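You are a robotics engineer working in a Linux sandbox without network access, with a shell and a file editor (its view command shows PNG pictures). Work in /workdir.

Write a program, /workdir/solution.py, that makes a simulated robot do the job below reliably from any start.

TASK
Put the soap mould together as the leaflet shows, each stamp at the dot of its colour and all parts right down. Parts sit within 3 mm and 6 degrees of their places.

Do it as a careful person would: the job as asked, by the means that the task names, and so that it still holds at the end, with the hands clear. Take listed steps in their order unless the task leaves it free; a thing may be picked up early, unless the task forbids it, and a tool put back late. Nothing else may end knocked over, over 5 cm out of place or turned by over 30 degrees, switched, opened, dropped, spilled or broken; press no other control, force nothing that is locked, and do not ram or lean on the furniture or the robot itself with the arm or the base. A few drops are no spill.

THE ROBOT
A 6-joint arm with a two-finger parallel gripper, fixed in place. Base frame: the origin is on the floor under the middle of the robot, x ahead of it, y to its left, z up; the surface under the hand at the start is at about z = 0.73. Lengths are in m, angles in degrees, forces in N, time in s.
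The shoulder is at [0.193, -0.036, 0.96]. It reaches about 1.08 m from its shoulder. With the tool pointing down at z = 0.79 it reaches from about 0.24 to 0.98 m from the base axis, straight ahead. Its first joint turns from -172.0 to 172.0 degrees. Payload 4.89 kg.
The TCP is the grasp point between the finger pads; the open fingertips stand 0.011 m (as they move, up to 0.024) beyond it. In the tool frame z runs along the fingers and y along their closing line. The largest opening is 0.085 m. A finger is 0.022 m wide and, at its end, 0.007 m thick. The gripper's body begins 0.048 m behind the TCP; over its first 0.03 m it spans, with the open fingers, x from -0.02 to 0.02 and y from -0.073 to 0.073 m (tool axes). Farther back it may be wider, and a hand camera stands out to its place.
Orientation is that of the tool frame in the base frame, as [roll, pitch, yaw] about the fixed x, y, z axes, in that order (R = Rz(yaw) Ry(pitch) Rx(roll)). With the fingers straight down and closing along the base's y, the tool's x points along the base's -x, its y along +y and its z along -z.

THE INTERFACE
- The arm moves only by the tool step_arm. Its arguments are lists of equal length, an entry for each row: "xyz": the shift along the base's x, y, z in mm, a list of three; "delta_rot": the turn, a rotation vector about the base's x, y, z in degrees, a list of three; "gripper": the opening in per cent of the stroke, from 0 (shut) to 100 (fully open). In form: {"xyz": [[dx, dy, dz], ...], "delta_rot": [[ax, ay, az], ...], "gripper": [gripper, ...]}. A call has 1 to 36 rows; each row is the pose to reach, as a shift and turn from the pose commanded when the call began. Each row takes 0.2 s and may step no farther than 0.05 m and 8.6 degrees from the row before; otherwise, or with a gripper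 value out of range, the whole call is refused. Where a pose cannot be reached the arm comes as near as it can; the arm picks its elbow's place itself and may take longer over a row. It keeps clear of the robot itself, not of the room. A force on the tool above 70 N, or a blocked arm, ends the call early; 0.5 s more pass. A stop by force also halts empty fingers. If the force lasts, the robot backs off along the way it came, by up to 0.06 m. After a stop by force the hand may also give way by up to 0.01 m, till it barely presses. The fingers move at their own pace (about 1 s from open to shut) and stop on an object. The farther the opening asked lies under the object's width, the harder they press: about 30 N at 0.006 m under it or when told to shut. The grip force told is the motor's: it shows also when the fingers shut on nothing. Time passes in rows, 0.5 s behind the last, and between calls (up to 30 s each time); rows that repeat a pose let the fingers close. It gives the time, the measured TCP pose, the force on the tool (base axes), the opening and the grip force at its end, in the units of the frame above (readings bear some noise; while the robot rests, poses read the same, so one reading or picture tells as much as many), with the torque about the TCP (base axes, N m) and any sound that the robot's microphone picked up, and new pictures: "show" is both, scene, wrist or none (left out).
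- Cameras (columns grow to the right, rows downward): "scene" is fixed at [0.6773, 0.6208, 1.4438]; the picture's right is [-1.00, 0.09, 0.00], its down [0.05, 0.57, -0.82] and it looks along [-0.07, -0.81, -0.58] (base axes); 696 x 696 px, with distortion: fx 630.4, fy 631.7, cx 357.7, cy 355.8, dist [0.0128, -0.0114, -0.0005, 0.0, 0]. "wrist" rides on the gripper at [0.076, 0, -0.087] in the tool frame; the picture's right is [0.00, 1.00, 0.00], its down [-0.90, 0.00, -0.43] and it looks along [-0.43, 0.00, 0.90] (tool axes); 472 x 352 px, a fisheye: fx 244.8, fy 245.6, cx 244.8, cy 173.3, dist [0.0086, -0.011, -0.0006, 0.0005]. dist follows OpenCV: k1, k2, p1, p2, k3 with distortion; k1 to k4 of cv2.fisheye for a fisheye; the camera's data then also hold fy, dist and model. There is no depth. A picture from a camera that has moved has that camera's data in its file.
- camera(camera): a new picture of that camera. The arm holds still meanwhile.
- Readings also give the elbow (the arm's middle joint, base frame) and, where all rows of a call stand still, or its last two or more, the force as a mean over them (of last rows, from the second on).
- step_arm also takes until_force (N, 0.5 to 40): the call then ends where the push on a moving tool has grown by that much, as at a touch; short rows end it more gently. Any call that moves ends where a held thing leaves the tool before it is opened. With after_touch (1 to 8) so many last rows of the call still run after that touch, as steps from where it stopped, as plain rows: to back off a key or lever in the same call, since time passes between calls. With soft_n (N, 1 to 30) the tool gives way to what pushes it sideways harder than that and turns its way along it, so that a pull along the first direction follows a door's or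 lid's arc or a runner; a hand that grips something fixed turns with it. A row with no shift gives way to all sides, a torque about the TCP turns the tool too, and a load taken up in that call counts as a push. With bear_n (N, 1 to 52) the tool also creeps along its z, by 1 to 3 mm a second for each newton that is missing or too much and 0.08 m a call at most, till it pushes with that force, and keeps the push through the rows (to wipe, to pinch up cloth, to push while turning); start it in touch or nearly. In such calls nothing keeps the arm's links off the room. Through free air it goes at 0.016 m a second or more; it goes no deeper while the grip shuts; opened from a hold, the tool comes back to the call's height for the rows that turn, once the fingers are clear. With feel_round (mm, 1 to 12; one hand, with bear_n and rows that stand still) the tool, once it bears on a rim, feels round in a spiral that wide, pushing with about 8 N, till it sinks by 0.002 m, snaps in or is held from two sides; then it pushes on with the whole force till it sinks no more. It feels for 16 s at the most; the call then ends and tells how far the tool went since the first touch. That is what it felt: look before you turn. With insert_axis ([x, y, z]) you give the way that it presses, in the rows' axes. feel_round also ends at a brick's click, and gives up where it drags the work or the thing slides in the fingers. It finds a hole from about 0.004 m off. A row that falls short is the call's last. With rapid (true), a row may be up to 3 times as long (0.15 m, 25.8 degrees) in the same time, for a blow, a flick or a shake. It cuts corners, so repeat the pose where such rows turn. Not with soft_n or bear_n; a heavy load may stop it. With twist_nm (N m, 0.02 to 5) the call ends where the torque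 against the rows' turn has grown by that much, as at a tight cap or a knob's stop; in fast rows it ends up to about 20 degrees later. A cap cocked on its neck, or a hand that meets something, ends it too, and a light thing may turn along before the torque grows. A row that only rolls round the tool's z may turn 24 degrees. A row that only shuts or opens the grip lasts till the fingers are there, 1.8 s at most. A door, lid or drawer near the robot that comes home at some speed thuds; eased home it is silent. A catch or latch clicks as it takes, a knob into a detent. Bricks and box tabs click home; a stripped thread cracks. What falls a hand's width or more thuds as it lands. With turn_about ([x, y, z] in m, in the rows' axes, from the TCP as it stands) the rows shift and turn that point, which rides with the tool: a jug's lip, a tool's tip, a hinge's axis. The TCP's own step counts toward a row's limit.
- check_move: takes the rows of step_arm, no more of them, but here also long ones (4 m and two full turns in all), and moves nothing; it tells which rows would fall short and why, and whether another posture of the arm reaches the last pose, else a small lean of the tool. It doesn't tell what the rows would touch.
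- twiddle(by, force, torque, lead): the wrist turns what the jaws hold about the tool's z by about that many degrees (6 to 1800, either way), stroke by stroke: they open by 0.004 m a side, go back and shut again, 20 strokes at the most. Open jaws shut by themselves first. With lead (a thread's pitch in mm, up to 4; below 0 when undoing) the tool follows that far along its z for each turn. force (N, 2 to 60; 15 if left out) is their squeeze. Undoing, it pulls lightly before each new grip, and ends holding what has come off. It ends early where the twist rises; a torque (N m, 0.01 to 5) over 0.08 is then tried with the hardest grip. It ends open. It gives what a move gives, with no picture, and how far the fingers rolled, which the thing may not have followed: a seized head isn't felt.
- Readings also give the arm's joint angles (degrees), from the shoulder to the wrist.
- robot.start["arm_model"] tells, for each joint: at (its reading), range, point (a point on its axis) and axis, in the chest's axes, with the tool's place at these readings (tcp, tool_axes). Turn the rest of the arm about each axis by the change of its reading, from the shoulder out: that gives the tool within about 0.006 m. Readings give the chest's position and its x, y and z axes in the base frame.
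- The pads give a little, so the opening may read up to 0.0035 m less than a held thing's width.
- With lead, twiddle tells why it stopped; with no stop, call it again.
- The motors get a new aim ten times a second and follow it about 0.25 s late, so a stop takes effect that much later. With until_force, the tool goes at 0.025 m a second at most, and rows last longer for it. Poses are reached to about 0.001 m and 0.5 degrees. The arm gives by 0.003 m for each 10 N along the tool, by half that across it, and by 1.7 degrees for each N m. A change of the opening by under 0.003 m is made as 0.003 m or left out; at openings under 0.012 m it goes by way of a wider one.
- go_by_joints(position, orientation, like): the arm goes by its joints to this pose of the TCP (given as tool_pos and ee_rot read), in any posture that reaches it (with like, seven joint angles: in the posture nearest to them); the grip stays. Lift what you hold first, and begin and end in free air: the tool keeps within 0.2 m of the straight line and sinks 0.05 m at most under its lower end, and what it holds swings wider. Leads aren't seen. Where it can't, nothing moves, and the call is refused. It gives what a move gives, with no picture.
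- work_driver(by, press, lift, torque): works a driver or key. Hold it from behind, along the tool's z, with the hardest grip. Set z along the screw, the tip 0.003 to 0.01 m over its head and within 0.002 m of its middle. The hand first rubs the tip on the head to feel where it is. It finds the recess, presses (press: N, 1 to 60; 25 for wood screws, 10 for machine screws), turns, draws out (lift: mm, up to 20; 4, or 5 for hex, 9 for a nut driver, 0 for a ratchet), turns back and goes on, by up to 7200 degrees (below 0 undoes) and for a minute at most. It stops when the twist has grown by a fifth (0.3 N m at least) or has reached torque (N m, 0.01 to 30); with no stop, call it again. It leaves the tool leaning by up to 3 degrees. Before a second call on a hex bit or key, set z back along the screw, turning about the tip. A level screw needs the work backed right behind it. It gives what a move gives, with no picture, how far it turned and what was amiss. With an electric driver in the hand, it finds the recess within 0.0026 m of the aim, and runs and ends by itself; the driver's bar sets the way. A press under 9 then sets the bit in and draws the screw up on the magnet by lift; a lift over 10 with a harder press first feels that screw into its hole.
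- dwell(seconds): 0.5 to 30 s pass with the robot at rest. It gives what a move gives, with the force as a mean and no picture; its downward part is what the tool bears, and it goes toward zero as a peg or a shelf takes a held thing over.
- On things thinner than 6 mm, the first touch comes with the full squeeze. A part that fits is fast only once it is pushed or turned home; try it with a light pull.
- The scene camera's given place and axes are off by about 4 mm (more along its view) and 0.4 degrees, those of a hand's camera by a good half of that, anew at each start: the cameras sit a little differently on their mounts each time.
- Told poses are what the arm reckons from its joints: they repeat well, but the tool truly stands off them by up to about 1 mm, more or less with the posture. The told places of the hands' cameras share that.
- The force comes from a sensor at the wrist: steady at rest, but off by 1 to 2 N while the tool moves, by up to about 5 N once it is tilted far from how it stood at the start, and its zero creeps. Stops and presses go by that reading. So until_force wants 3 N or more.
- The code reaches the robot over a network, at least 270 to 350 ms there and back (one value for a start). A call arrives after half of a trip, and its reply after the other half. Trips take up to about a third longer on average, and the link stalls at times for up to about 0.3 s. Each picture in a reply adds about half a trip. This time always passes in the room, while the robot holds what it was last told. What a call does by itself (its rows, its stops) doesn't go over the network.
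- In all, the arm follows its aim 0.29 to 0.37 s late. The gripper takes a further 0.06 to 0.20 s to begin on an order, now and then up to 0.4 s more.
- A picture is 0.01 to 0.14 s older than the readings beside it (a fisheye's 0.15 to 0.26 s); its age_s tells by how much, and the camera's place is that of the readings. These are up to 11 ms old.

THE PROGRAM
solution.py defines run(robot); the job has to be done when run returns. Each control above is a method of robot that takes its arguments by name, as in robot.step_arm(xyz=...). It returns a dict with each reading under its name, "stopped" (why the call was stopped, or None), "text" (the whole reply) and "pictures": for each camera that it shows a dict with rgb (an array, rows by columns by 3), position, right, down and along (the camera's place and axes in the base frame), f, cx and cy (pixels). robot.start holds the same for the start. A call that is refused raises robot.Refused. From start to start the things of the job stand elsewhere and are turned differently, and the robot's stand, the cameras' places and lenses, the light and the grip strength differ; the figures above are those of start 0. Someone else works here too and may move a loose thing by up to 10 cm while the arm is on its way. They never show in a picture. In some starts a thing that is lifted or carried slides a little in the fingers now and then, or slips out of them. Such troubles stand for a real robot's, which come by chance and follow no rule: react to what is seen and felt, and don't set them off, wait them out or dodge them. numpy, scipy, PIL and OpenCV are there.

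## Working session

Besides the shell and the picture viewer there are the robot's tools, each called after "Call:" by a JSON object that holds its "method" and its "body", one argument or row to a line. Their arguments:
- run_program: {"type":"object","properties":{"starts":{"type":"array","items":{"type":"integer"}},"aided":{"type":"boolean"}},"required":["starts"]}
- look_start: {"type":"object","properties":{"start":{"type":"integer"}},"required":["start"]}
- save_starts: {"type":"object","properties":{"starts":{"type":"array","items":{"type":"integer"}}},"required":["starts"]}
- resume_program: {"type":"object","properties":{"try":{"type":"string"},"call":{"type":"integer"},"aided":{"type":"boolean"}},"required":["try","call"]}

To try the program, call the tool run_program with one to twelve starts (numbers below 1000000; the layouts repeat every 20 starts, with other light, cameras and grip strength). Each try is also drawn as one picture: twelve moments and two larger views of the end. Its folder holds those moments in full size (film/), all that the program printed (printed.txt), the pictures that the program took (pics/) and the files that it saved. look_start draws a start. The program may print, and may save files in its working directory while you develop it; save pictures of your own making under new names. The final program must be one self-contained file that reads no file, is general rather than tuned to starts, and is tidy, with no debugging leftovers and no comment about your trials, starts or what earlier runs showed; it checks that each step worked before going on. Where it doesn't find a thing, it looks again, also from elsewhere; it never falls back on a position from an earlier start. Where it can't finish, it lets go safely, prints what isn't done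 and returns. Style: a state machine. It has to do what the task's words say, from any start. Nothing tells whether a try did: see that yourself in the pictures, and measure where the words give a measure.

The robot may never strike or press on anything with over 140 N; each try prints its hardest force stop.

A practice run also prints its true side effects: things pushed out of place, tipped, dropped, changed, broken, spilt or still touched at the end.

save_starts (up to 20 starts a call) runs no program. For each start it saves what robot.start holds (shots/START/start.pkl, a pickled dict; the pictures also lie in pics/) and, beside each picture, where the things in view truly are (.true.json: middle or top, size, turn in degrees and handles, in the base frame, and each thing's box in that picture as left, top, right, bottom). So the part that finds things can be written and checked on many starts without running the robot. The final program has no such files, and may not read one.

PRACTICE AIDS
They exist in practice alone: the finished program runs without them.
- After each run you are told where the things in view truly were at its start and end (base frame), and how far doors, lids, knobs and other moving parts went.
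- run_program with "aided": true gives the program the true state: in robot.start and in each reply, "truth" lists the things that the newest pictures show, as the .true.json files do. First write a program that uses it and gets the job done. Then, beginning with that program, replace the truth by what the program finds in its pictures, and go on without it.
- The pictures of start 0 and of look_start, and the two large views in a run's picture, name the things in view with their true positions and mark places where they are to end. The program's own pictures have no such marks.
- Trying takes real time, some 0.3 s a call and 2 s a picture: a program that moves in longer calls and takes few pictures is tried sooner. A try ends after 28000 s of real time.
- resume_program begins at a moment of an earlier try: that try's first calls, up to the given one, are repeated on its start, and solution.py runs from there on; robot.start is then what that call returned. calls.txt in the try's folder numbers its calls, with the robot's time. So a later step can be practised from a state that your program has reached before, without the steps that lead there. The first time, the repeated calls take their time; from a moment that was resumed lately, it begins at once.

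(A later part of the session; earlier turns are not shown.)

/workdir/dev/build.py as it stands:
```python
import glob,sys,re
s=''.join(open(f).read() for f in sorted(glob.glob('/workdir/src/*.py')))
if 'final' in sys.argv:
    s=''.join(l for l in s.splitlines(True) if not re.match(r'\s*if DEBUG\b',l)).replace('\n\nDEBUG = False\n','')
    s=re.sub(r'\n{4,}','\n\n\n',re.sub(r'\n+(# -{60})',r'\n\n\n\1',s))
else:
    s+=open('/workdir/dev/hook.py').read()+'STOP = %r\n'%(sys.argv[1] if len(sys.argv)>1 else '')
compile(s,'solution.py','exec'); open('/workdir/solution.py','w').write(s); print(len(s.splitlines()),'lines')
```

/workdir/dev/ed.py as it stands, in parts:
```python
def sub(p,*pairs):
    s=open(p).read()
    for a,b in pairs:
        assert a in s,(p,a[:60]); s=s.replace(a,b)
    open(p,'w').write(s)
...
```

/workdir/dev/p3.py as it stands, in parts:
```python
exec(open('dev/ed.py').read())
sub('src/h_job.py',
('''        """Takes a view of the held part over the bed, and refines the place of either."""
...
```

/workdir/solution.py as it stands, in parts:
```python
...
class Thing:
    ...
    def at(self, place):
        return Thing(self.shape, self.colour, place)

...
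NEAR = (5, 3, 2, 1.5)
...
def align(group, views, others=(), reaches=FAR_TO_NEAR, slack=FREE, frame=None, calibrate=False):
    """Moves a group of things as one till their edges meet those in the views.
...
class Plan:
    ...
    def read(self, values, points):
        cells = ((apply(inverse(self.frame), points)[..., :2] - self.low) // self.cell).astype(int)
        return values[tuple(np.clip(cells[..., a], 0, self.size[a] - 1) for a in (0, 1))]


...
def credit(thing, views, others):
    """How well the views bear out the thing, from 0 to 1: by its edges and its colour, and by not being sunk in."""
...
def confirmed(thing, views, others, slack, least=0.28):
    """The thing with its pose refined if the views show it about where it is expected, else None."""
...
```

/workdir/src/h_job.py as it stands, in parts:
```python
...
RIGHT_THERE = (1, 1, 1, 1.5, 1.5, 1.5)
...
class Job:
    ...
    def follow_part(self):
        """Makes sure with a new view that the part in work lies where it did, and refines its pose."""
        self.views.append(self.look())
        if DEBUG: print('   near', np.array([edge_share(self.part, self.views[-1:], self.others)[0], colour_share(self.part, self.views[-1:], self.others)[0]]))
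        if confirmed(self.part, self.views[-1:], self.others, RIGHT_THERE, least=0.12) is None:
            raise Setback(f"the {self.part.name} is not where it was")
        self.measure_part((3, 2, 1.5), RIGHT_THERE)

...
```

View /workdir/dev/a.png

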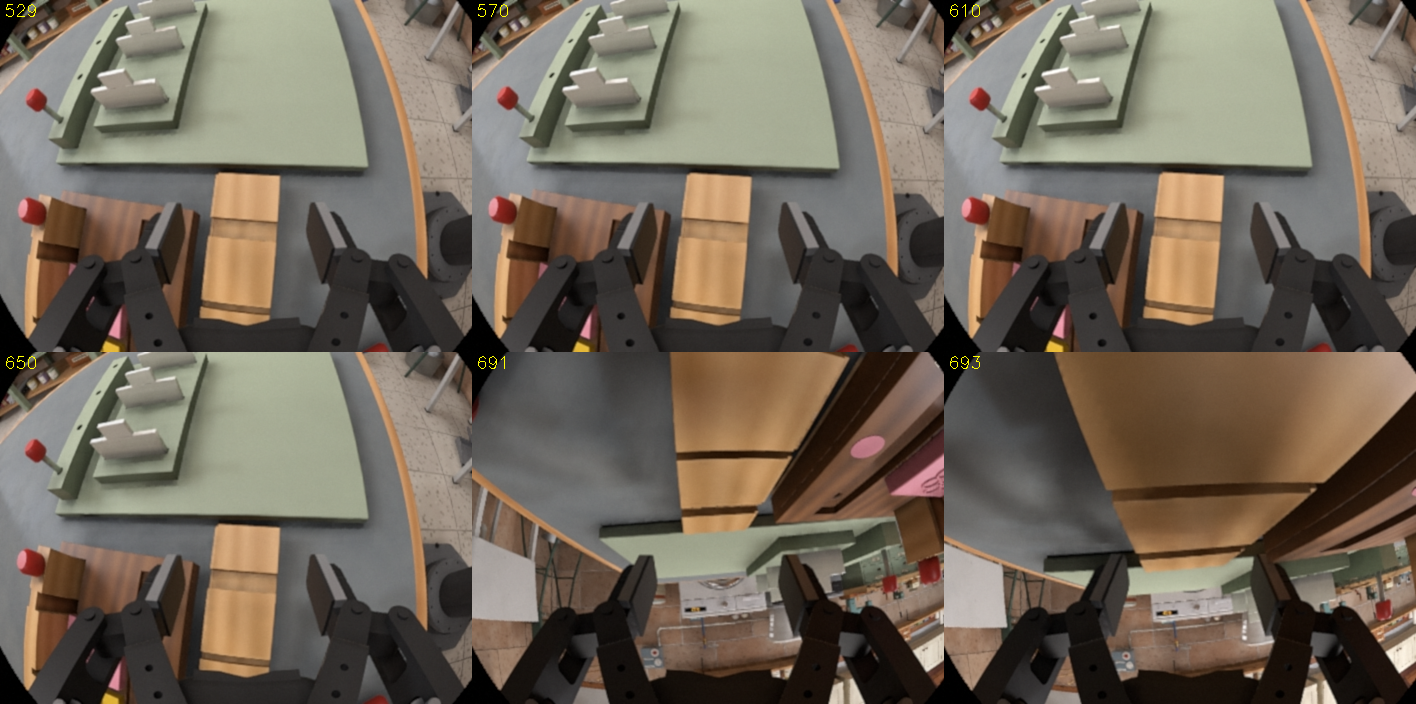

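```bash
cd /workdir && cp -r src dev/src_ctx12 && cat dev/ed.py && python3 - <<'E'
exec(open('/workdir/dev/ed.py').read())
sub('src/h_job.py',("""        if confirmed(self.part, self.views[-1:], self.others, RIGHT_THERE, least=0.12) is None:
""","""        seen = self.part.at(self.part.pose)
        align([seen], self.views[-1:], self.others, NEAR, RIGHT_THERE)
        if credit(seen, self.views[-1:], self.others) < 0.12:
"""))
E
python3 dev/build.py final && awk 'length>120' solution.py; grep -n DEBUG solution.py; cat src/d_arm.py src/e_kit.py; head -30 solution.py
```

```text
def sub(p,*pairs):
    s=open(p).read()
    for a,b in pairs:
        assert a in s,(p,a[:60]); s=s.replace(a,b)
    open(p,'w').write(s)
def between(p,a,b,new):
    s=open(p).read(); i=s.index(a); j=s.index(b,i) if b else len(s); open(p,'w').write(s[:i]+new+s[j:])
2312 lines
# ---------------------------------------------------------------- the arm

DOWN = turn("y", 180)


def tip_reach(opening):
    """How far the fingertips stand beyond the TCP; they swing forward as the jaws close."""
    return np.sqrt(57.5 ** 2 - (opening / 2 - 5.7) ** 2) - 33.0


def finger_boxes(opening, closed=None):
    """Boxes in the tool frame round the gripper, or round all that it sweeps while closing so far."""
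    closed = opening if closed is None else closed
    inner, outer, tip, drawn_back = closed / 2, opening / 2, tip_reach(closed), tip_reach(opening)
    fingers = [box(width, (side * inner, side * (outer + thickness)), (drawn_back - back, tip - front))
               for width, thickness, front, back in ((22, 8, 0, 7), (22, 15, 6, 38), (36, 31, 38, 60))
               for side in (1, -1)]
    return np.array(fingers + [box(40, 2 * max(outer + 31, 62), (-95, tip - 62)), box(76, 86, (-160, -68))])


def hand_boxes(opening, closed=None, approach=0.0):
    """The gripper with its camera and its plug, drawn out backward by the length of an approach."""
    boxes = np.vstack([finger_boxes(opening, closed),
                       [box((38, 90), 30, (-135, -79)), box((-70, -38), 38, (-170, -100))]])
    boxes[:, 0, 2] -= approach
    return boxes


def lowest(poses, boxes):
    return apply_each(poses, corners(boxes))[..., 2].min(1)


@dataclass
class Hand:
    """The gripper at an opening, with what it holds, in the tool frame."""
    opening: float
    load: Thing = None

    def least(self, measure, tools):
        """For each tool pose, the lesser of a measure of the gripper's boxes and of its load's."""
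        values = measure(tools, hand_boxes(self.opening))
        return np.minimum(values, measure(tools @ self.load.pose, self.load.shape.solids)) if self.load else values


class Kinematics:
    """Closed-form model of the arm with the elbow up, its lengths taken from the robot's own data."""

    def __init__(self, start):
        model = start["arm_model"]
        points = np.array(model["point"]) * 1000
        side = np.array(model["axis"][1])
        self.base = np.array(start["chest position"]) * 1000 + points[0]
        self.upper, self.fore = (np.linalg.norm(np.cross(points[j] - points[i], side))
                                 for i, j in ((1, 3), (3, 4)))
        self.offset = (points[5] - points[0]) @ side
        self.link = abs((points[6] - points[5]) @ np.array(model["axis"][5]))
        self.hand = (np.array(model["tcp"]) * 1000 - points[5]) @ np.array(model["axis"][6])
        limits = np.delete(np.array(model["range"]), 2, 0) + [4, -4]
        limits[0, 0], limits[2, 0], limits[4] = -106, 14, (25, 155)    # clear of its own body, never stretched out
        self.limits = np.radians(limits)

    def _plane(self, first):
        zero = np.zeros_like(first)
        return (np.stack([np.cos(first), np.sin(first), zero], -1),
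                np.stack([-np.sin(first), np.cos(first), zero], -1))

    def solve(self, tools):
        """Joint angles for tool poses, and whether each pose is within reach."""
        across, axis = tools[..., :3, 0], tools[..., :3, 2]
        wrist = tools[..., :3, 3] - self.hand * axis - self.base
        radius = np.maximum(np.hypot(wrist[..., 0], wrist[..., 1]), self.offset)
        first = np.arctan2(wrist[..., 1], wrist[..., 0]) - np.arcsin(self.offset / radius)
        out, side = self._plane(first)
        link = unit(np.cross(axis, side))
        end = wrist - self.link * link
        far, high = np.sum(end * out, -1), end[..., 2]
        bend = np.arccos(np.clip((far ** 2 + high ** 2 - self.upper ** 2 - self.fore ** 2)
                                 / (2 * self.upper * self.fore), -1, 1))
        second = np.arctan2(far, high) - np.arctan2(self.fore * np.sin(bend),
                                                    self.upper + self.fore * np.cos(bend))
        fourth = second + bend - np.arctan2(-link[..., 2], np.sum(link * out, -1))
        fifth = np.arccos(np.clip(np.sum(axis * side, -1), -1, 1))
        sixth = np.arctan2(np.sum(np.cross(across, link) * axis, -1), -np.sum(link * across, -1))
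        joints = np.stack([first, second, bend, fourth, fifth, sixth], -1)
        within = np.all((joints > self.limits[:, 0]) & (joints < self.limits[:, 1]), -1)
        return joints, within & (far > 200)

    def reaches(self, tools):
        return self.solve(np.asarray(tools))[1]

    def _chain(self, joints):
        out, side = self._plane(joints[:, 0])
        _, second, bend, fourth, fifth, _ = joints.T[..., None]

        def leaning(angle):
            return np.sin(angle) * out + np.cos(angle) * UP

        elbow = self.base + self.upper * leaning(second)
        end = elbow + self.fore * leaning(second + bend)
        link = leaning(second + bend - fourth + np.pi / 2)
        axis = np.sin(fifth) * np.cross(side, link) + np.cos(fifth) * side
        return elbow, end, end + self.offset * side, link, axis

    def tools(self, joints):
        _, _, knee, link, axis = self._chain(joints)
        across = -link * np.cos(joints[:, 5:]) - np.cross(axis, link) * np.sin(joints[:, 5:])
        tools = np.tile(np.eye(4), (len(joints), 1, 1))
        tools[:, :3] = np.stack([across, np.cross(axis, across), axis,
                                 knee + self.link * link + self.hand * axis], -1)
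        return tools

    def balls(self, tools):
        """For each tool pose the centres of balls that enclose the forearm and the wrist, and their radii."""
        elbow, end, knee, link, axis = self._chain(self.solve(tools)[0])
        wrist = knee + self.link * link
        centres = np.stack([*np.linspace(elbow, end, 7), (end + knee) / 2, knee, knee - 20 * link,
                            wrist, wrist + 50 * axis, wrist + 95 * axis], 1)
        return centres, np.r_[np.full(10, 58.0), 52, 48, 44]

    def swing(self, start, end, bow=0.0):
        """Close-set poses from start to end as the joints would move, at an even slope and bowed inward."""
        first, last = self.solve(np.array([start, end]))[0]
        count = int(max(gap_between(start, end)[0] / 15, np.degrees(abs(last - first).max()) / 3, bow / 5)) + 1
        shares = np.arange(1, count + 1) / count
        tools = self.tools(first + shares[:, None] * (last - first))
        tools[:, 2, 3] = start[2, 3] + shares * (end[2, 3] - start[2, 3])
        tools = moved(tools, self.inward(tools) * bow * np.sin(np.pi * shares)[:, None])
        tools[-1] = end
        return tools

    def inward(self, tools):
        return unit((self.base - tools[..., :3, 3]) * (1, 1, 0))


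def straight(start, end, step):
    """Poses on the straight way to the end, so many mm apart; a degree counts as 5.5 mm."""
    twist = to_twist(inverse(start) @ end)
    length = max(np.linalg.norm(twist[:3]), np.degrees(np.linalg.norm(twist[3:])) * 5.5)
    count = int(length / step) + 1
    return [start @ from_twist(twist * (i + 1) / count) for i in range(count)]


class Arm:
    """Moves the tool along given poses, always reckoning from its latest readings."""

    def __init__(self, robot):
        self.robot = robot
        self.model = Kinematics(robot.start)
        self._read(robot.start)
        self.jaws = 85.0

    def _read(self, reply):
        rotation = Rotation.from_euler("xyz", reply["ee_rot"], degrees=True).as_matrix()
        self.tool = pose(np.array(reply["tool_pos"]) * 1000, rotation)
        self.opening = reply["opening"] * 1000
        self.stopped = reply.get("stopped")

    def _step(self, rows, **options):
        turns = Rotation.from_matrix(rows[:, :3, :3] @ self.tool[:3, :3].T)
        self._read(self.robot.step_arm(xyz=(rows[:, :3, 3] - self.tool[:3, 3]).tolist(),
                                       delta_rot=turns.as_rotvec(degrees=True).tolist(),
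                                       gripper=[self.jaws / 0.85] * len(rows), **options))

    def run(self, rows, **options):
        """Steps through the poses; says whether the last one was reached without a stop."""
        rows = [row for last, goal in zip([self.tool, *rows], rows) for row in straight(last, goal, 41)]
        for start in range(0, len(rows), 36):
            chunk = np.array(rows[start:start + 36])
            self._step(chunk, **options)
            distance, angle = gap_between(self.tool, chunk[-1])
            if self.stopped or distance > 5 or angle > 3:
                return False
        return True

    def go(self, target, step=20.0, **options):
        return self.run(straight(self.tool, target, step), **options)

    def follow(self, path):
        """Goes along close-set poses in the longest rows that are allowed."""
        rows, last = [], self.tool
        for here, ahead in zip(path, [*path[1:], None]):
            if ahead is None or np.any(np.array(gap_between(last, ahead)) > (40, 7.2)):
                rows.append(here)
                last = here
        return self.run(rows)

    def set_jaws(self, opening):
        self.jaws = float(np.clip(opening, 0, 85))
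        self._step(np.array([self.tool] * 2))




# ---------------------------------------------------------------- the kit

TABLE_Z = 730.0
STAND, FLIPPED, ON_X, ON_Y = np.eye(4), turn("x", 180), turn("y", 90), turn("x", 90)
ON_EITHER_X, ON_EITHER_Y = (ON_X, ON_X.T), (ON_Y, ON_Y.T)
HALF_TURNS = (STAND, turn("z", 180))


def about(height, rotation):
    """A turn about a point on the z axis."""
    return shift(z=height) @ rotation @ shift(z=-height)


@dataclass
class Kind:
    name: str
    rests: tuple = (STAND,)        # the ways it may be found lying
    twins: tuple = ()              # turns that leave it looking nearly the same
    stands: tuple = ()             # the ways it may be set down on the table
    grips: tuple = ()              # blocks of it that the jaws may take, and across which axis
    symmetries: tuple = HALF_TURNS
    entry: float = 0.0             # how deep it goes into its seat
    berth: tuple = (0, 0, 0)       # how far it keeps aside, off its neighbours, till it is nearly there
    weight: float = 0.2
    faintest: float = 0.15         # how plainly it shows in its seat at the least: edge share times colour share


KINDS = {
    BED: Kind("mould bed"),
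    STAMP_BOARD: Kind("stamp board"),
    WALL_BOARD: Kind("wall board"),
    STAMP: Kind("stamp", (STAND, ON_X, ON_Y), [about(10, FLIPPED)],
                (STAND, *ON_EITHER_X, FLIPPED), [(box(42, 54, (5.5, 14)), axis) for axis in (1, 0)],
                entry=5),
    LONG_WALL: Kind("long wall", (STAND, ON_Y), [about(22.5, turn(axis, 180)) for axis in "xyz"],
                    (STAND, *ON_EITHER_X, *ON_EITHER_Y), [(LONG_WALL.bounds, 1), (LONG_WALL.bounds, 2)],
                    symmetries=(STAND,), entry=5, berth=(0, -2, 0), weight=1.5, faintest=0.28),
    SHORT_WALL: Kind("short wall", (STAND, ON_X, ON_Y), [about(20, FLIPPED)],
                     (STAND, *ON_EITHER_Y, *ON_EITHER_X), [(SHORT_WALL.bounds, axis) for axis in range(3)],
                     entry=40, faintest=0.03),
    DIVIDER: Kind("divider", (STAND, ON_X, ON_Y, FLIPPED), (), ON_EITHER_X,
                  [(box(4, 26, (20, 56)), 0), (DIVIDER.solids[0], 0),
                   (DIVIDER.solids[0], 1), (DIVIDER.solids[2], 1)], entry=40, faintest=0.06),
    YOKE: Kind("yoke", (STAND, ON_X, ON_Y, FLIPPED), [about(27, turn("y", angle)) for angle in (90, 180, 270)],
               (STAND, *ON_EITHER_Y, *ON_EITHER_X), [(box(12, 94, (22, 32)), axis) for axis in (0, 2)],
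               entry=22, weight=1.0, faintest=0.28),
    PIN: Kind("pin", (STAND, ON_Y), (), (ON_Y,),
              [(box(16.8, 10, (53.5, 69)), 0), (box(5.6, 7, (25, 53)), 0), (box(6, 6, (0, 71)), 2)],
              symmetries=[turn("z", angle) for angle in range(0, 360, 30)], entry=53.5),
}
STAMP_COLOURS = ("purple", "green", "yellow", "pink")
KIT = [(LONG_WALL, "wood", 2), *((STAMP, colour, 1) for colour in STAMP_COLOURS),
       (SHORT_WALL, "wood", 2), (YOKE, "yellow", 2), (PIN, "red", 4), (DIVIDER, "white", 3)]
RACK_PLACES = ([(DIVIDER, shift(x, 50, BOARD_TOP)) for x in (-65, 0, 65)]
               + [(PIN, shift(x, 130, BOARD_TOP)) for x in (-81, -27, 27, 81)])


def name_of(shape, colour):
    return (colour + " " if shape is STAMP else "") + KINDS[shape].name


def near_misses(shape):
    """How a part may be stuck, tipped or slid along in its seat and yet look much as if it sat right."""
    kind = KINDS[shape]
    stuck = [shift(z=height) for height in (0, 2.5, 5, 8, 12, 16, 20, 25, 30, 36) if height <= kind.entry]
    tipped = [twin for twin in kind.twins if shape is YOKE]
    slid = [shift(side * x, 0, 2.5) @ turn("y", -side)
            for x in np.arange(3.5, 22, 3.5) for side in (-1, 1) if shape is LONG_WALL]
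    return np.array(stuck + tipped + slid)


@dataclass(eq=False)
class Seat:
    """A part's place on the bed, and the step of the leaflet that fills it."""
    step: int
    shape: Shape
    colour: str
    place: np.ndarray
    part: Thing = None
    doubts: int = 0
    askew: bool = False

    @property
    def name(self):
        return name_of(self.shape, self.colour)

    def poses(self, bed):
        return bed.pose @ self.place @ np.array(KINDS[self.shape].symmetries)

    def nearest(self, part, bed):
        """The pose in this seat that is turned least from the part's."""
        return min(self.poses(bed), key=lambda place: gap_between(part.pose, place)[1])

    def misfit(self, part, bed):
        """How far the part is from this seat: aside (mm), too high at its worst corner (mm), turned (degrees)."""
        place = self.nearest(part, bed)
        offsets = apply(part.pose, corners(self.shape.bounds)) - apply(place, corners(self.shape.bounds))
        tilt = np.degrees(np.arccos(min(part.pose[2, 2], 1)))
        return np.array([np.linalg.norm(offsets.mean(0)[:2]), offsets[:, 2].max(),
                         tilt if self.shape is PIN else gap_between(part.pose, place)[1]])


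def leaflet(dots):
    """The seats in the leaflet's order, given the colours of the dots along the bed."""
    wall_top = GROOVE_FLOOR + LONG_WALL.size[2]
    steps = [
        [(STAMP, colour, shift(x, 0, GROOVE_FLOOR)) for x, colour in zip(POCKETS, dots)],
        [(LONG_WALL, "wood", turn("z", angle) @ shift(0, -GROOVE_Y, GROOVE_FLOOR)) for angle in (180, 0)],
        [(PIN, "red", shift(x, y, wall_top - KINDS[PIN].entry))
         for y in (GROOVE_Y, -GROOVE_Y) for x in (-HOLE_X, HOLE_X)],
        [(SHORT_WALL, "wood", shift(x, 0, BED_TOP)) for x in (-END_X, END_X)],
        [(DIVIDER, "white", shift(x, 0, BED_TOP)) for x in SLOTS],
        [(YOKE, "yellow", shift(x, 0, wall_top - KINDS[YOKE].entry)) for x in (-END_X, END_X)],
    ]
    return [Seat(number, *seat) for number, step in enumerate(steps) for seat in step]
"""Puts the soap mould together as its leaflet shows.

The hand camera is calibrated on the mould bed. Every thing is found by its colour and then
placed exactly by fitting the edges of its shape. A state machine takes the parts in the
leaflet's order, turns over or fetches those that cannot be taken as they lie, lines each one up
with its seat by sight, lowers it under a force guard and checks it before going on.

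Lengths are in mm. A pose is a 4 x 4 matrix.
"""
import contextlib
import copy
import functools
import itertools
from dataclasses import dataclass, replace

import cv2
import numpy as np
from scipy import ndimage
from scipy.spatial import cKDTree
from scipy.spatial.transform import Rotation

UP = np.array([0.0, 0.0, 1.0])
inverse = np.linalg.inv


# ---------------------------------------------------------------- poses

def pose(position=(0, 0, 0), rotation=np.eye(3)):
    matrix = np.eye(4)
    matrix[:3, :3] = rotation
```

```bash
cd /workdir && cp solution.py dev/final_v2.py && python3 -m pyflakes solution.py 2>&1 | head; df -h . | tail -1; free -m | head -2
```

```text
python3.13: No module named pyflakes
/dev/vda        252G  8.8G   73G  11% /
               total        used        free      shared  buff/cache   available
Mem:            3984         357        3535          13         340        3627
```

Call:
{"method": "run_program", "body": {
  "starts": [140,141,142,143,144,145,146,147,148,149]
}}

```text
start 140: the program ran to its end; ended at 1382 s after 607 calls; force stops 0; side effects: none; picture: runs/029_start140/film.png
truly, at the start (base frame, m): soap mould bed middle [0.536, -0.333, 0.741], turned -133.0 degrees; purple soap stamp middle [0.205, -0.549, 0.749], turned -25.0 degrees; green soap stamp middle [0.285, -0.34, 0.747], turned -65.0 degrees; yellow soap stamp middle [0.296, -0.458, 0.749], turned -45.0 degrees; pink soap stamp middle [0.147, -0.457, 0.749], turned -150.0 degrees; long mould wall middle [0.86, -0.007, 0.761], turned 102.0 degrees; short mould wall middle [0.676, -0.116, 0.762], turned -25.0 degrees; brass yoke middle [0.506, -0.147, 0.746], turned 177.0 degrees; long mould wall middle [0.746, -0.066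, 0.764], turned -41.0 degrees; short mould wall middle [0.732, -0.341, 0.75], turned -85.0 degrees; brass yoke middle [0.823, -0.217, 0.752], turned 0.0 degrees; white divider middle [0.368, -0.502, 0.77], turned -135.0 degrees; white divider middle [0.322, -0.548, 0.77], turned -135.0 degrees; white divider middle [0.276, -0.594, 0.77], turned -135.0 degrees; red locking pin middle [0.436, -0.547, 0.777], turned -135.0 degrees; red locking pin middle [0.398, -0.585, 0.777], turned -135.0 degrees
truly, at the end (base frame, m): soap mould bed middle [0.536, -0.333, 0.741], turned -133.0 degrees; purple soap stamp middle [0.584, -0.279, 0.754], turned 47.0 degrees; green soap stamp middle [0.552, -0.315, 0.754], turned -133.0 degrees; yellow soap stamp middle [0.519, -0.351, 0.754], turned 47.0 degrees; pink soap stamp middle [0.487, -0.386, 0.754], turned -133.0 degrees; long mould wall middle [0.562, -0.357, 0.769], turned 47.0 degrees; short mould wall middle [0.469, -0.407, 0.772], turned -132.0 degrees; brass yoke middle [0.604, -0.26, 0.786], turned -132.0 degrees; long mould wall middle [0.509, -0.309, 0.769], turned -133.0 degrees; short mould wall middle [0.604, -0.259, 0.772], turned -133.0 degrees; brass yoke middle [0.468, -0.406, 0.786], turned 47.0 degrees; white divider middle [0.503, -0.368, 0.78], turned -132.0 degrees; white divider middle [0.536, -0.333, 0.78], turned -132.0 degrees; white divider middle [0.568, -0.298, 0.78], turned -132.0 degrees; red locking pin middle [0.646, -0.266, 0.773], turned -114.0 degrees; red locking pin middle [0.593, -0.218, 0.773], turned -105.0 degrees
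The mould is put together.

start 141: the program ran to its end; ended at 1317 s after 596 calls; force stops 0; side effects: none; picture: runs/029_start141/film.png
truly, at the start (base frame, m): soap mould bed middle [0.7, -0.36, 0.741], turned -135.0 degrees; purple soap stamp middle [0.408, -0.558, 0.749], turned -53.0 degrees; green soap stamp middle [0.437, -0.447, 0.749], turned -53.0 degrees; yellow soap stamp middle [0.523, -0.471, 0.749], turned -24.0 degrees; pink soap stamp middle [0.372, -0.409, 0.737], turned 43.0 degrees; long mould wall middle [1.046, -0.07, 0.752], turned 117.0 degrees; short mould wall middle [0.807, -0.158, 0.762], turned 143.0 degrees; brass yoke middle [0.867, -0.227, 0.752], turned 91.0 degrees; long mould wall middle [0.915, -0.09, 0.764], turned -50.0 degrees; short mould wall middle [0.967, -0.3, 0.75], turned 106.0 degrees; brass yoke middle [0.693, -0.177, 0.746], turned 81.0 degrees; white divider middle [0.545, -0.556, 0.77], turned -143.0 degrees; white divider middle [0.494, -0.596, 0.77], turned -143.0 degrees; white divider middle [0.442, -0.635, 0.77], turned -143.0 degrees; red locking pin middle [0.607, -0.61, 0.777], turned -143.0 degrees; red locking pin middle [0.564, -0.643, 0.777], turned -143.0 degrees
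truly, at the end (base frame, m): soap mould bed middle [0.7, -0.36, 0.741], turned -135.0 degrees; purple soap stamp middle [0.751, -0.31, 0.754], turned 45.0 degrees; green soap stamp middle [0.717, -0.344, 0.754], turned 45.0 degrees; yellow soap stamp middle [0.683, -0.378, 0.754], turned 45.0 degrees; pink soap stamp middle [0.65, -0.411, 0.754], turned -135.0 degrees; long mould wall middle [0.726, -0.386, 0.769], turned 45.0 degrees; short mould wall middle [0.629, -0.432, 0.772], turned 45.0 degrees; brass yoke middle [0.771, -0.29, 0.786], turned 45.0 degrees; long mould wall middle [0.675, -0.335, 0.769], turned -135.0 degrees; short mould wall middle [0.771, -0.291, 0.772], turned 45.0 degrees; brass yoke middle [0.629, -0.432, 0.786], turned 44.0 degrees; white divider middle [0.666, -0.395, 0.78], turned -135.0 degrees; white divider middle [0.7, -0.361, 0.78], turned -135.0 degrees; white divider middle [0.734, -0.327, 0.78], turned -135.0 degrees; red locking pin middle [0.762, -0.248, 0.774], turned -100.0 degrees; red locking pin middle [0.813, -0.299, 0.773], turned -113.0 degrees
The mould is put together.

start 142: the program ran to its end; ended at 1369 s after 601 calls; force stops 0; side effects: none; picture: runs/029_start142/film.png
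truly, at the start (base frame, m): soap mould bed middle [0.639, -0.225, 0.741], turned -134.0 degrees; purple soap stamp middle [0.297, -0.518, 0.74], turned -172.0 degrees; green soap stamp middle [0.324, -0.3, 0.749], turned -156.0 degrees; yellow soap stamp middle [0.366, -0.387, 0.749], turned 161.0 degrees; pink soap stamp middle [0.21, -0.373, 0.744], turned -140.0 degrees; long mould wall middle [0.919, 0.059, 0.764], turned -49.0 degrees; short mould wall middle [0.832, -0.197, 0.756], turned 174.0 degrees; brass yoke middle [0.731, 0.01, 0.758], turned 43.0 degrees; long mould wall middle [0.841, 0.041, 0.764], turned -46.0 degrees; short mould wall middle [0.846, -0.051, 0.762], turned -136.0 degrees; brass yoke middle [0.765, -0.26, 0.746], turned -64.0 degrees; white divider middle [0.474, -0.396, 0.77], turned -135.0 degrees; white divider middle [0.428, -0.442, 0.77], turned -135.0 degrees; white divider middle [0.382, -0.488, 0.77], turned -135.0 degrees; red locking pin middle [0.542, -0.441, 0.777], turned -135.0 degrees; red locking pin middle [0.503, -0.479, 0.777], turned -135.0 degrees
truly, at the end (base frame, m): soap mould bed middle [0.639, -0.224, 0.741], turned -134.0 degrees; purple soap stamp middle [0.689, -0.172, 0.754], turned -134.0 degrees; green soap stamp middle [0.655, -0.207, 0.754], turned -134.0 degrees; yellow soap stamp middle [0.622, -0.241, 0.754], turned -134.0 degrees; pink soap stamp middle [0.589, -0.276, 0.754], turned -134.0 degrees; long mould wall middle [0.613, -0.199, 0.769], turned -134.0 degrees; short mould wall middle [0.569, -0.296, 0.772], turned -134.0 degrees; brass yoke middle [0.709, -0.152, 0.786], turned 46.0 degrees; long mould wall middle [0.665, -0.249, 0.769], turned 46.0 degrees; short mould wall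 middle [0.708, -0.152, 0.772], turned -134.0 degrees; brass yoke middle [0.569, -0.295, 0.786], turned -134.0 degrees; white divider middle [0.605, -0.258, 0.78], turned -134.0 degrees; white divider middle [0.639, -0.223, 0.78], turned -134.0 degrees; white divider middle [0.672, -0.189, 0.78], turned -134.0 degrees; red locking pin middle [0.527, -0.288, 0.773], turned -124.0 degrees; red locking pin middle [0.699, -0.11, 0.773], turned -124.0 degrees
The mould is put together.

start 143: the program ran to its end; ended at 1616 s after 678 calls; force stops 0; side effects: none; picture: runs/029_start143/film.png
truly, at the start (base frame, m): soap mould bed middle [0.735, -0.325, 0.741], turned -135.0 degrees; purple soap stamp middle [0.444, -0.512, 0.749], turned 23.0 degrees; green soap stamp middle [0.482, -0.31, 0.74], turned -52.0 degrees; yellow soap stamp middle [0.52, -0.414, 0.749], turned 25.0 degrees; pink soap stamp middle [0.392, -0.438, 0.749], turned -3.0 degrees; long mould wall middle [1.026, 0.026, 0.762], turned -20.0 degrees; short mould wall middle [0.741, -0.163, 0.75], turned -121.0 degrees; brass yoke middle [0.612, -0.256, 0.746], turned 168.0 degrees; long mould wall middle [0.966, -0.071, 0.764], turned -53.0 degrees; short mould wall middle [0.976, -0.298, 0.736], turned 28.0 degrees; brass yoke middle [0.904, -0.401, 0.746], turned 35.0 degrees; white divider middle [0.58, -0.502, 0.77], turned -135.0 degrees; white divider middle [0.534, -0.548, 0.77], turned -135.0 degrees; white divider middle [0.488, -0.594, 0.77], turned -135.0 degrees; red locking pin middle [0.648, -0.547, 0.777], turned -135.0 degrees; red locking pin middle [0.61, -0.585, 0.777], turned -135.0 degrees
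truly, at the end (base frame, m): soap mould bed middle [0.735, -0.325, 0.741], turned -135.0 degrees; purple soap stamp middle [0.786, -0.274, 0.754], turned 45.0 degrees; green soap stamp middle [0.752, -0.308, 0.754], turned 45.0 degrees; yellow soap stamp middle [0.719, -0.342, 0.754], turned 45.0 degrees; pink soap stamp middle [0.685, -0.376, 0.754], turned 45.0 degrees; long mould wall middle [0.761, -0.35, 0.769], turned 45.0 degrees; short mould wall middle [0.665, -0.396, 0.772], turned -135.0 degrees; brass yoke middle [0.807, -0.254, 0.786], turned -135.0 degrees; long mould wall middle [0.71, -0.299, 0.769], turned -135.0 degrees; short mould wall middle [0.807, -0.254, 0.772], turned 45.0 degrees; brass yoke middle [0.665, -0.396, 0.786], turned -135.0 degrees; white divider middle [0.702, -0.358, 0.78], turned -135.0 degrees; white divider middle [0.736, -0.324, 0.78], turned -135.0 degrees; white divider middle [0.77, -0.291, 0.78], turned -135.0 degrees; red locking pin middle [0.623, -0.387, 0.773], turned -133.0 degrees; red locking pin middle [0.673, -0.438, 0.773], turned -122.0 degrees
The mould is put together.

start 144: the program ran to its end; ended at 1516 s after 693 calls; force stops 0; side effects: none; picture: runs/029_start144/film.png
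truly, at the start (base frame, m): soap mould bed middle [0.677, -0.406, 0.741], turned -135.0 degrees; purple soap stamp middle [0.338, -0.683, 0.743], turned 154.0 degrees; green soap stamp middle [0.421, -0.46, 0.749], turned 142.0 degrees; yellow soap stamp middle [0.437, -0.529, 0.749], turned -45.0 degrees; pink soap stamp middle [0.269, -0.55, 0.749], turned -129.0 degrees; long mould wall middle [0.993, -0.014, 0.752], turned -76.0 degrees; short mould wall middle [0.61, -0.261, 0.75], turned -101.0 degrees; brass yoke middle [0.89, -0.393, 0.746], turned 116.0 degrees; long mould wall middle [0.88, -0.116, 0.764], turned -49.0 degrees; short mould wall middle [0.892, -0.255, 0.762], turned 137.0 degrees; brass yoke middle [0.827, -0.39, 0.746], turned 132.0 degrees; white divider middle [0.509, -0.573, 0.77], turned -135.0 degrees; white divider middle [0.463, -0.619, 0.77], turned -135.0 degrees; white divider middle [0.417, -0.665, 0.77], turned -135.0 degrees; red locking pin middle [0.577, -0.618, 0.777], turned -135.0 degrees; red locking pin middle [0.539, -0.656, 0.777], turned -135.0 degrees
truly, at the end (base frame, m): soap mould bed middle [0.677, -0.406, 0.741], turned -135.0 degrees; purple soap stamp middle [0.728, -0.355, 0.754], turned -135.0 degrees; green soap stamp middle [0.694, -0.389, 0.754], turned -135.0 degrees; yellow soap stamp middle [0.66, -0.422, 0.754], turned 45.0 degrees; pink soap stamp middle [0.626, -0.456, 0.754], turned -136.0 degrees; long mould wall middle [0.702, -0.431, 0.769], turned 45.0 degrees; short mould wall middle [0.606, -0.475, 0.772], turned -136.0 degrees; brass yoke middle [0.606, -0.475, 0.786], turned 45.0 degrees; long mould wall middle [0.652, -0.379, 0.769], turned -136.0 degrees; short mould wall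 middle [0.749, -0.335, 0.772], turned 45.0 degrees; brass yoke middle [0.749, -0.335, 0.786], turned 45.0 degrees; white divider middle [0.643, -0.439, 0.78], turned -135.0 degrees; white divider middle [0.677, -0.405, 0.78], turned -135.0 degrees; white divider middle [0.711, -0.371, 0.78], turned -135.0 degrees; red locking pin middle [0.563, -0.466, 0.774], turned -136.0 degrees; red locking pin middle [0.614, -0.518, 0.773], turned -122.0 degrees
carry: the yellow stamp slipped out of the fingers
carry: the pink stamp slipped out of the fingers
carry: the long wall slipped out of the fingers
The mould is put together.

start 145: the program ran to its end; ended at 1396 s after 621 calls; force stops 0; side effects: none; picture: runs/029_start145/film.png
truly, at the start (base frame, m): soap mould bed middle [0.703, -0.433, 0.741], turned -137.0 degrees; purple soap stamp middle [0.409, -0.628, 0.749], turned -45.0 degrees; green soap stamp middle [0.403, -0.446, 0.74], turned -131.0 degrees; yellow soap stamp middle [0.52, -0.454, 0.737], turned 54.0 degrees; pink soap stamp middle [0.352, -0.548, 0.749], turned -119.0 degrees; long mould wall middle [1.013, -0.217, 0.764], turned -51.0 degrees; short mould wall middle [0.938, -0.368, 0.757], turned -138.0 degrees; brass yoke middle [0.7, -0.281, 0.746], turned -26.0 degrees; long mould wall middle [0.917, -0.167, 0.764], turned -49.0 degrees; short mould wall middle [0.881, -0.497, 0.75], turned -172.0 degrees; brass yoke middle [0.849, -0.18, 0.758], turned -147.0 degrees; white divider middle [0.545, -0.608, 0.77], turned -135.0 degrees; white divider middle [0.499, -0.654, 0.77], turned -135.0 degrees; white divider middle [0.453, -0.7, 0.77], turned -135.0 degrees; red locking pin middle [0.613, -0.653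, 0.777], turned -135.0 degrees; red locking pin middle [0.574, -0.691, 0.777], turned -135.0 degrees
truly, at the end (base frame, m): soap mould bed middle [0.703, -0.433, 0.741], turned -137.0 degrees; purple soap stamp middle [0.755, -0.383, 0.754], turned 44.0 degrees; green soap stamp middle [0.72, -0.416, 0.754], turned -137.0 degrees; yellow soap stamp middle [0.686, -0.449, 0.754], turned 44.0 degrees; pink soap stamp middle [0.651, -0.482, 0.754], turned -136.0 degrees; long mould wall middle [0.728, -0.459, 0.769], turned 43.0 degrees; short mould wall middle [0.63, -0.502, 0.772], turned -136.0 degrees; brass yoke middle [0.631, -0.501, 0.786], turned 44.0 degrees; long mould wall middle [0.678, -0.406, 0.769], turned -137.0 degrees; short mould wall middle [0.775, -0.364, 0.772], turned -136.0 degrees; brass yoke middle [0.776, -0.364, 0.786], turned -137.0 degrees; white divider middle [0.668, -0.466, 0.78], turned -136.0 degrees; white divider middle [0.703, -0.433, 0.78], turned -136.0 degrees; white divider middle [0.738, -0.399, 0.78], turned -136.0 degrees; red locking pin middle [0.768, -0.321, 0.773], turned -103.0 degrees; red locking pin middle [0.638, -0.544, 0.774], turned -111.0 degrees
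The mould is put together.

start 146: the program ran to its end; ended at 1648 s after 677 calls; force stops 0; side effects: none; picture: runs/029_start146/film.png
truly, at the start (base frame, m): soap mould bed middle [0.721, -0.321, 0.741], turned -140.0 degrees; purple soap stamp middle [0.436, -0.623, 0.746], turned 80.0 degrees; green soap stamp middle [0.457, -0.408, 0.749], turned -45.0 degrees; yellow soap stamp middle [0.508, -0.458, 0.749], turned -45.0 degrees; pink soap stamp middle [0.311, -0.483, 0.744], turned 33.0 degrees; long mould wall middle [1.05, 0.01, 0.745], turned 116.0 degrees; short mould wall middle [1.005, -0.264, 0.736], turned 16.0 degrees; brass yoke middle [0.922, -0.205, 0.752], turned -45.0 degrees; long mould wall middle [0.957, -0.07, 0.764], turned -51.0 degrees; short mould wall middle [0.906, -0.142, 0.762], turned 22.0 degrees; brass yoke middle [0.895, -0.366, 0.746], turned 126.0 degrees; white divider middle [0.58, -0.502, 0.77], turned -135.0 degrees; white divider middle [0.534, -0.548, 0.77], turned -135.0 degrees; white divider middle [0.488, -0.594, 0.77], turned -135.0 degrees; red locking pin middle [0.648, -0.547, 0.777], turned -135.0 degrees; red locking pin middle [0.61, -0.585, 0.777], turned -135.0 degrees
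truly, at the end (base frame, m): soap mould bed middle [0.721, -0.321, 0.741], turned -140.0 degrees; purple soap stamp middle [0.777, -0.275, 0.754], turned 40.0 degrees; green soap stamp middle [0.74, -0.305, 0.754], turned 39.0 degrees; yellow soap stamp middle [0.703, -0.336, 0.754], turned 40.0 degrees; pink soap stamp middle [0.666, -0.367, 0.754], turned 40.0 degrees; long mould wall middle [0.745, -0.348, 0.769], turned 40.0 degrees; short mould wall middle [0.799, -0.256, 0.772], turned 40.0 degrees; brass yoke middle [0.645, -0.384, 0.786], turned -140.0 degrees; long mould wall middle [0.698, -0.293, 0.769], turned -140.0 degrees; short mould wall middle [0.645, -0.385, 0.772], turned 40.0 degrees; brass yoke middle [0.799, -0.256, 0.786], turned -140.0 degrees; white divider middle [0.685, -0.351, 0.78], turned -140.0 degrees; white divider middle [0.722, -0.321, 0.78], turned -140.0 degrees; white divider middle [0.758, -0.289, 0.78], turned -140.0 degrees; red locking pin middle [0.649, -0.428, 0.773], turned -126.0 degrees; red locking pin middle [0.603, -0.372, 0.773], turned -117.0 degrees
The mould is put together.

start 147: the program ran to its end; ended at 1302 s after 575 calls; force stops 0; side effects: none; picture: runs/029_start147/film.png
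truly, at the start (base frame, m): soap mould bed middle [0.629, -0.273, 0.741], turned -133.0 degrees; purple soap stamp middle [0.242, -0.509, 0.744], turned 125.0 degrees; green soap stamp middle [0.34, -0.345, 0.749], turned 133.0 degrees; yellow soap stamp middle [0.414, -0.411, 0.749], turned 161.0 degrees; pink soap stamp middle [0.263, -0.397, 0.745], turned -62.0 degrees; long mould wall middle [0.881, 0.087, 0.761], turned 108.0 degrees; short mould wall middle [0.718, -0.019, 0.762], turned -110.0 degrees; brass yoke middle [0.776, -0.089, 0.758], turned 120.0 degrees; long mould wall middle [0.845, -0.031, 0.764], turned -45.0 degrees; short mould wall middle [0.787, -0.303, 0.75], turned 15.0 degrees; brass yoke middle [0.878, -0.258, 0.752], turned -138.0 degrees; white divider middle [0.474, -0.467, 0.77], turned -135.0 degrees; white divider middle [0.428, -0.512, 0.77], turned -135.0 degrees; white divider middle [0.382, -0.558, 0.77], turned -135.0 degrees; red locking pin middle [0.542, -0.512, 0.777], turned -135.0 degrees; red locking pin middle [0.504, -0.55, 0.777], turned -135.0 degrees
truly, at the end (base frame, m): soap mould bed middle [0.629, -0.273, 0.741], turned -133.0 degrees; purple soap stamp middle [0.678, -0.22, 0.754], turned -133.0 degrees; green soap stamp middle [0.645, -0.255, 0.754], turned -133.0 degrees; yellow soap stamp middle [0.612, -0.291, 0.754], turned -133.0 degrees; pink soap stamp middle [0.58, -0.326, 0.754], turned 47.0 degrees; long mould wall middle [0.655, -0.297, 0.769], turned 47.0 degrees; short mould wall middle [0.561, -0.345, 0.772], turned -133.0 degrees; brass yoke middle [0.561, -0.345, 0.786], turned 47.0 degrees; long mould wall middle [0.602, -0.248, 0.769], turned -133.0 degrees; short mould wall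 middle [0.696, -0.198, 0.772], turned 47.0 degrees; brass yoke middle [0.696, -0.199, 0.786], turned -133.0 degrees; white divider middle [0.596, -0.307, 0.78], turned -133.0 degrees; white divider middle [0.629, -0.272, 0.78], turned -133.0 degrees; white divider middle [0.661, -0.237, 0.78], turned -133.0 degrees; red locking pin middle [0.687, -0.157, 0.773], turned -150.0 degrees; red locking pin middle [0.571, -0.388, 0.773], turned -127.0 degrees
The mould is put together.

start 148: the program ran to its end; ended at 1336 s after 581 calls; force stops 0; side effects: none; picture: runs/029_start148/film.png
truly, at the start (base frame, m): soap mould bed middle [0.699, -0.372, 0.741], turned -140.0 degrees; purple soap stamp middle [0.409, -0.557, 0.749], turned -45.0 degrees; green soap stamp middle [0.399, -0.426, 0.749], turned -179.0 degrees; yellow soap stamp middle [0.503, -0.469, 0.749], turned 73.0 degrees; pink soap stamp middle [0.308, -0.48, 0.743], turned 150.0 degrees; long mould wall middle [0.956, -0.07, 0.764], turned -43.0 degrees; short mould wall middle [0.827, -0.107, 0.762], turned -133.0 degrees; brass yoke middle [0.755, -0.131, 0.752], turned 177.0 degrees; long mould wall middle [0.919, -0.11, 0.764], turned -43.0 degrees; short mould wall middle [0.942, -0.234, 0.762], turned -147.0 degrees; brass yoke middle [0.853, -0.223, 0.752], turned -17.0 degrees; white divider middle [0.545, -0.537, 0.77], turned -135.0 degrees; white divider middle [0.499, -0.583, 0.77], turned -135.0 degrees; white divider middle [0.453, -0.629, 0.77], turned -135.0 degrees; red locking pin middle [0.613, -0.582, 0.777], turned -135.0 degrees; red locking pin middle [0.574, -0.621, 0.777], turned -135.0 degrees
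truly, at the end (base frame, m): soap mould bed middle [0.699, -0.372, 0.741], turned -140.0 degrees; purple soap stamp middle [0.754, -0.325, 0.754], turned 40.0 degrees; green soap stamp middle [0.718, -0.356, 0.754], turned -140.0 degrees; yellow soap stamp middle [0.681, -0.387, 0.754], turned 41.0 degrees; pink soap stamp middle [0.645, -0.419, 0.754], turned -140.0 degrees; long mould wall middle [0.676, -0.344, 0.769], turned -139.0 degrees; short mould wall middle [0.776, -0.306, 0.772], turned -140.0 degrees; brass yoke middle [0.624, -0.436, 0.786], turned -140.0 degrees; long mould wall middle [0.723, -0.399, 0.769], turned 40.0 degrees; short mould wall middle [0.624, -0.436, 0.772], turned -140.0 degrees; brass yoke middle [0.776, -0.306, 0.786], turned 40.0 degrees; white divider middle [0.664, -0.402, 0.78], turned -140.0 degrees; white divider middle [0.7, -0.371, 0.78], turned -140.0 degrees; white divider middle [0.737, -0.34, 0.78], turned -140.0 degrees; red locking pin middle [0.817, -0.319, 0.773], turned -110.0 degrees; red locking pin middle [0.628, -0.479, 0.773], turned -118.0 degrees
The mould is put together.

start 149: the program ran to its end; ended at 1514 s after 625 calls; force stops 0; side effects: none; picture: runs/029_start149/film.png
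truly, at the start (base frame, m): soap mould bed middle [0.703, -0.357, 0.741], turned -133.0 degrees; purple soap stamp middle [0.408, -0.537, 0.749], turned -146.0 degrees; green soap stamp middle [0.422, -0.443, 0.749], turned -45.0 degrees; yellow soap stamp middle [0.521, -0.452, 0.749], turned -140.0 degrees; pink soap stamp middle [0.315, -0.555, 0.749], turned -102.0 degrees; long mould wall middle [1.025, -0.057, 0.752], turned -46.0 degrees; short mould wall middle [0.849, -0.107, 0.762], turned 38.0 degrees; brass yoke middle [0.645, -0.229, 0.746], turned 34.0 degrees; long mould wall middle [0.916, -0.103, 0.764], turned -45.0 degrees; short mould wall middle [0.855, -0.384, 0.75], turned 42.0 degrees; brass yoke middle [0.936, -0.311, 0.736], turned 61.0 degrees; white divider middle [0.544, -0.537, 0.77], turned -135.0 degrees; white divider middle [0.499, -0.583, 0.77], turned -135.0 degrees; white divider middle [0.453, -0.629, 0.77], turned -135.0 degrees; red locking pin middle [0.612, -0.583, 0.777], turned -135.0 degrees; red locking pin middle [0.574, -0.621, 0.777], turned -135.0 degrees
truly, at the end (base frame, m): soap mould bed middle [0.703, -0.357, 0.741], turned -133.0 degrees; purple soap stamp middle [0.753, -0.305, 0.754], turned -133.0 degrees; green soap stamp middle [0.72, -0.34, 0.754], turned 46.0 degrees; yellow soap stamp middle [0.687, -0.374, 0.754], turned -134.0 degrees; pink soap stamp middle [0.654, -0.409, 0.754], turned -134.0 degrees; long mould wall middle [0.729, -0.382, 0.769], turned 47.0 degrees; short mould wall middle [0.634, -0.43, 0.772], turned 46.0 degrees; brass yoke middle [0.772, -0.285, 0.786], turned 47.0 degrees; long mould wall middle [0.677, -0.333, 0.769], turned -133.0 degrees; short mould wall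 middle [0.772, -0.284, 0.772], turned 46.0 degrees; brass yoke middle [0.635, -0.43, 0.786], turned -133.0 degrees; white divider middle [0.67, -0.392, 0.78], turned -134.0 degrees; white divider middle [0.703, -0.357, 0.78], turned -133.0 degrees; white divider middle [0.736, -0.323, 0.78], turned -133.0 degrees; red locking pin middle [0.591, -0.423, 0.773], turned -131.0 degrees; red locking pin middle [0.762, -0.243, 0.773], turned -102.0 degrees
The mould is put together.
```

```bash
cd /workdir && ls runs/029_start140 && cat dev/ends.py && python3 dev/ends.py 029; grep -n "^POCKETS\|^GROOVE\|^HOLE_X\|^END_X\|^SLOTS\|POCKETS,\|END_X" src/b_shapes.py | head
```

```text
calls.txt
film
film.png
pics
printed.txt
solution.py
import sys,cv2,glob,numpy as np
sys.path.insert(0,'dev')
from mont import mont
ims=[];labs=[]
for d in sorted(glob.glob(f'runs/{sys.argv[1]}_start*')):
    files=sorted(glob.glob(d+'/pics/*_wrist.png'),key=lambda f:int(f.split('/')[-1].split('_')[0]))
    best=None
    for f in files[-4:]:
        im=cv2.imread(f)[...,::-1]; a=im.astype(float)+4
        red=((np.log(a[...,0]/a[...,1])>0.85)&(abs(np.log(a[...,1]/a[...,2]))<0.35)&(a[...,0]>60)).astype(np.uint8)
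        n,l,st,c=cv2.connectedComponentsWithStats(red)
        big=[i for i in range(1,n) if st[i,4]>80]
        score=sorted([st[i,4] for i in big]+[0]*4)[-4]
        if best is None or score>best[0]: best=(score,im)
    ims.append(best[1]);labs.append(d.split('start')[1])
mont(ims,4,1.0,labels=labs)
145:POCKETS = (-72, -24, 24, 72)
146:SLOTS = (0, -48, 48)
147:BED_TOP, GROOVE_FLOOR, GROOVE_Y, HOLE_X, END_X, DOT_Y = 22, 17, 36, 124, 100, -55
159:                     for x in (-END_X, END_X) for y in ((3, 8), (-8, -5.5))],
```

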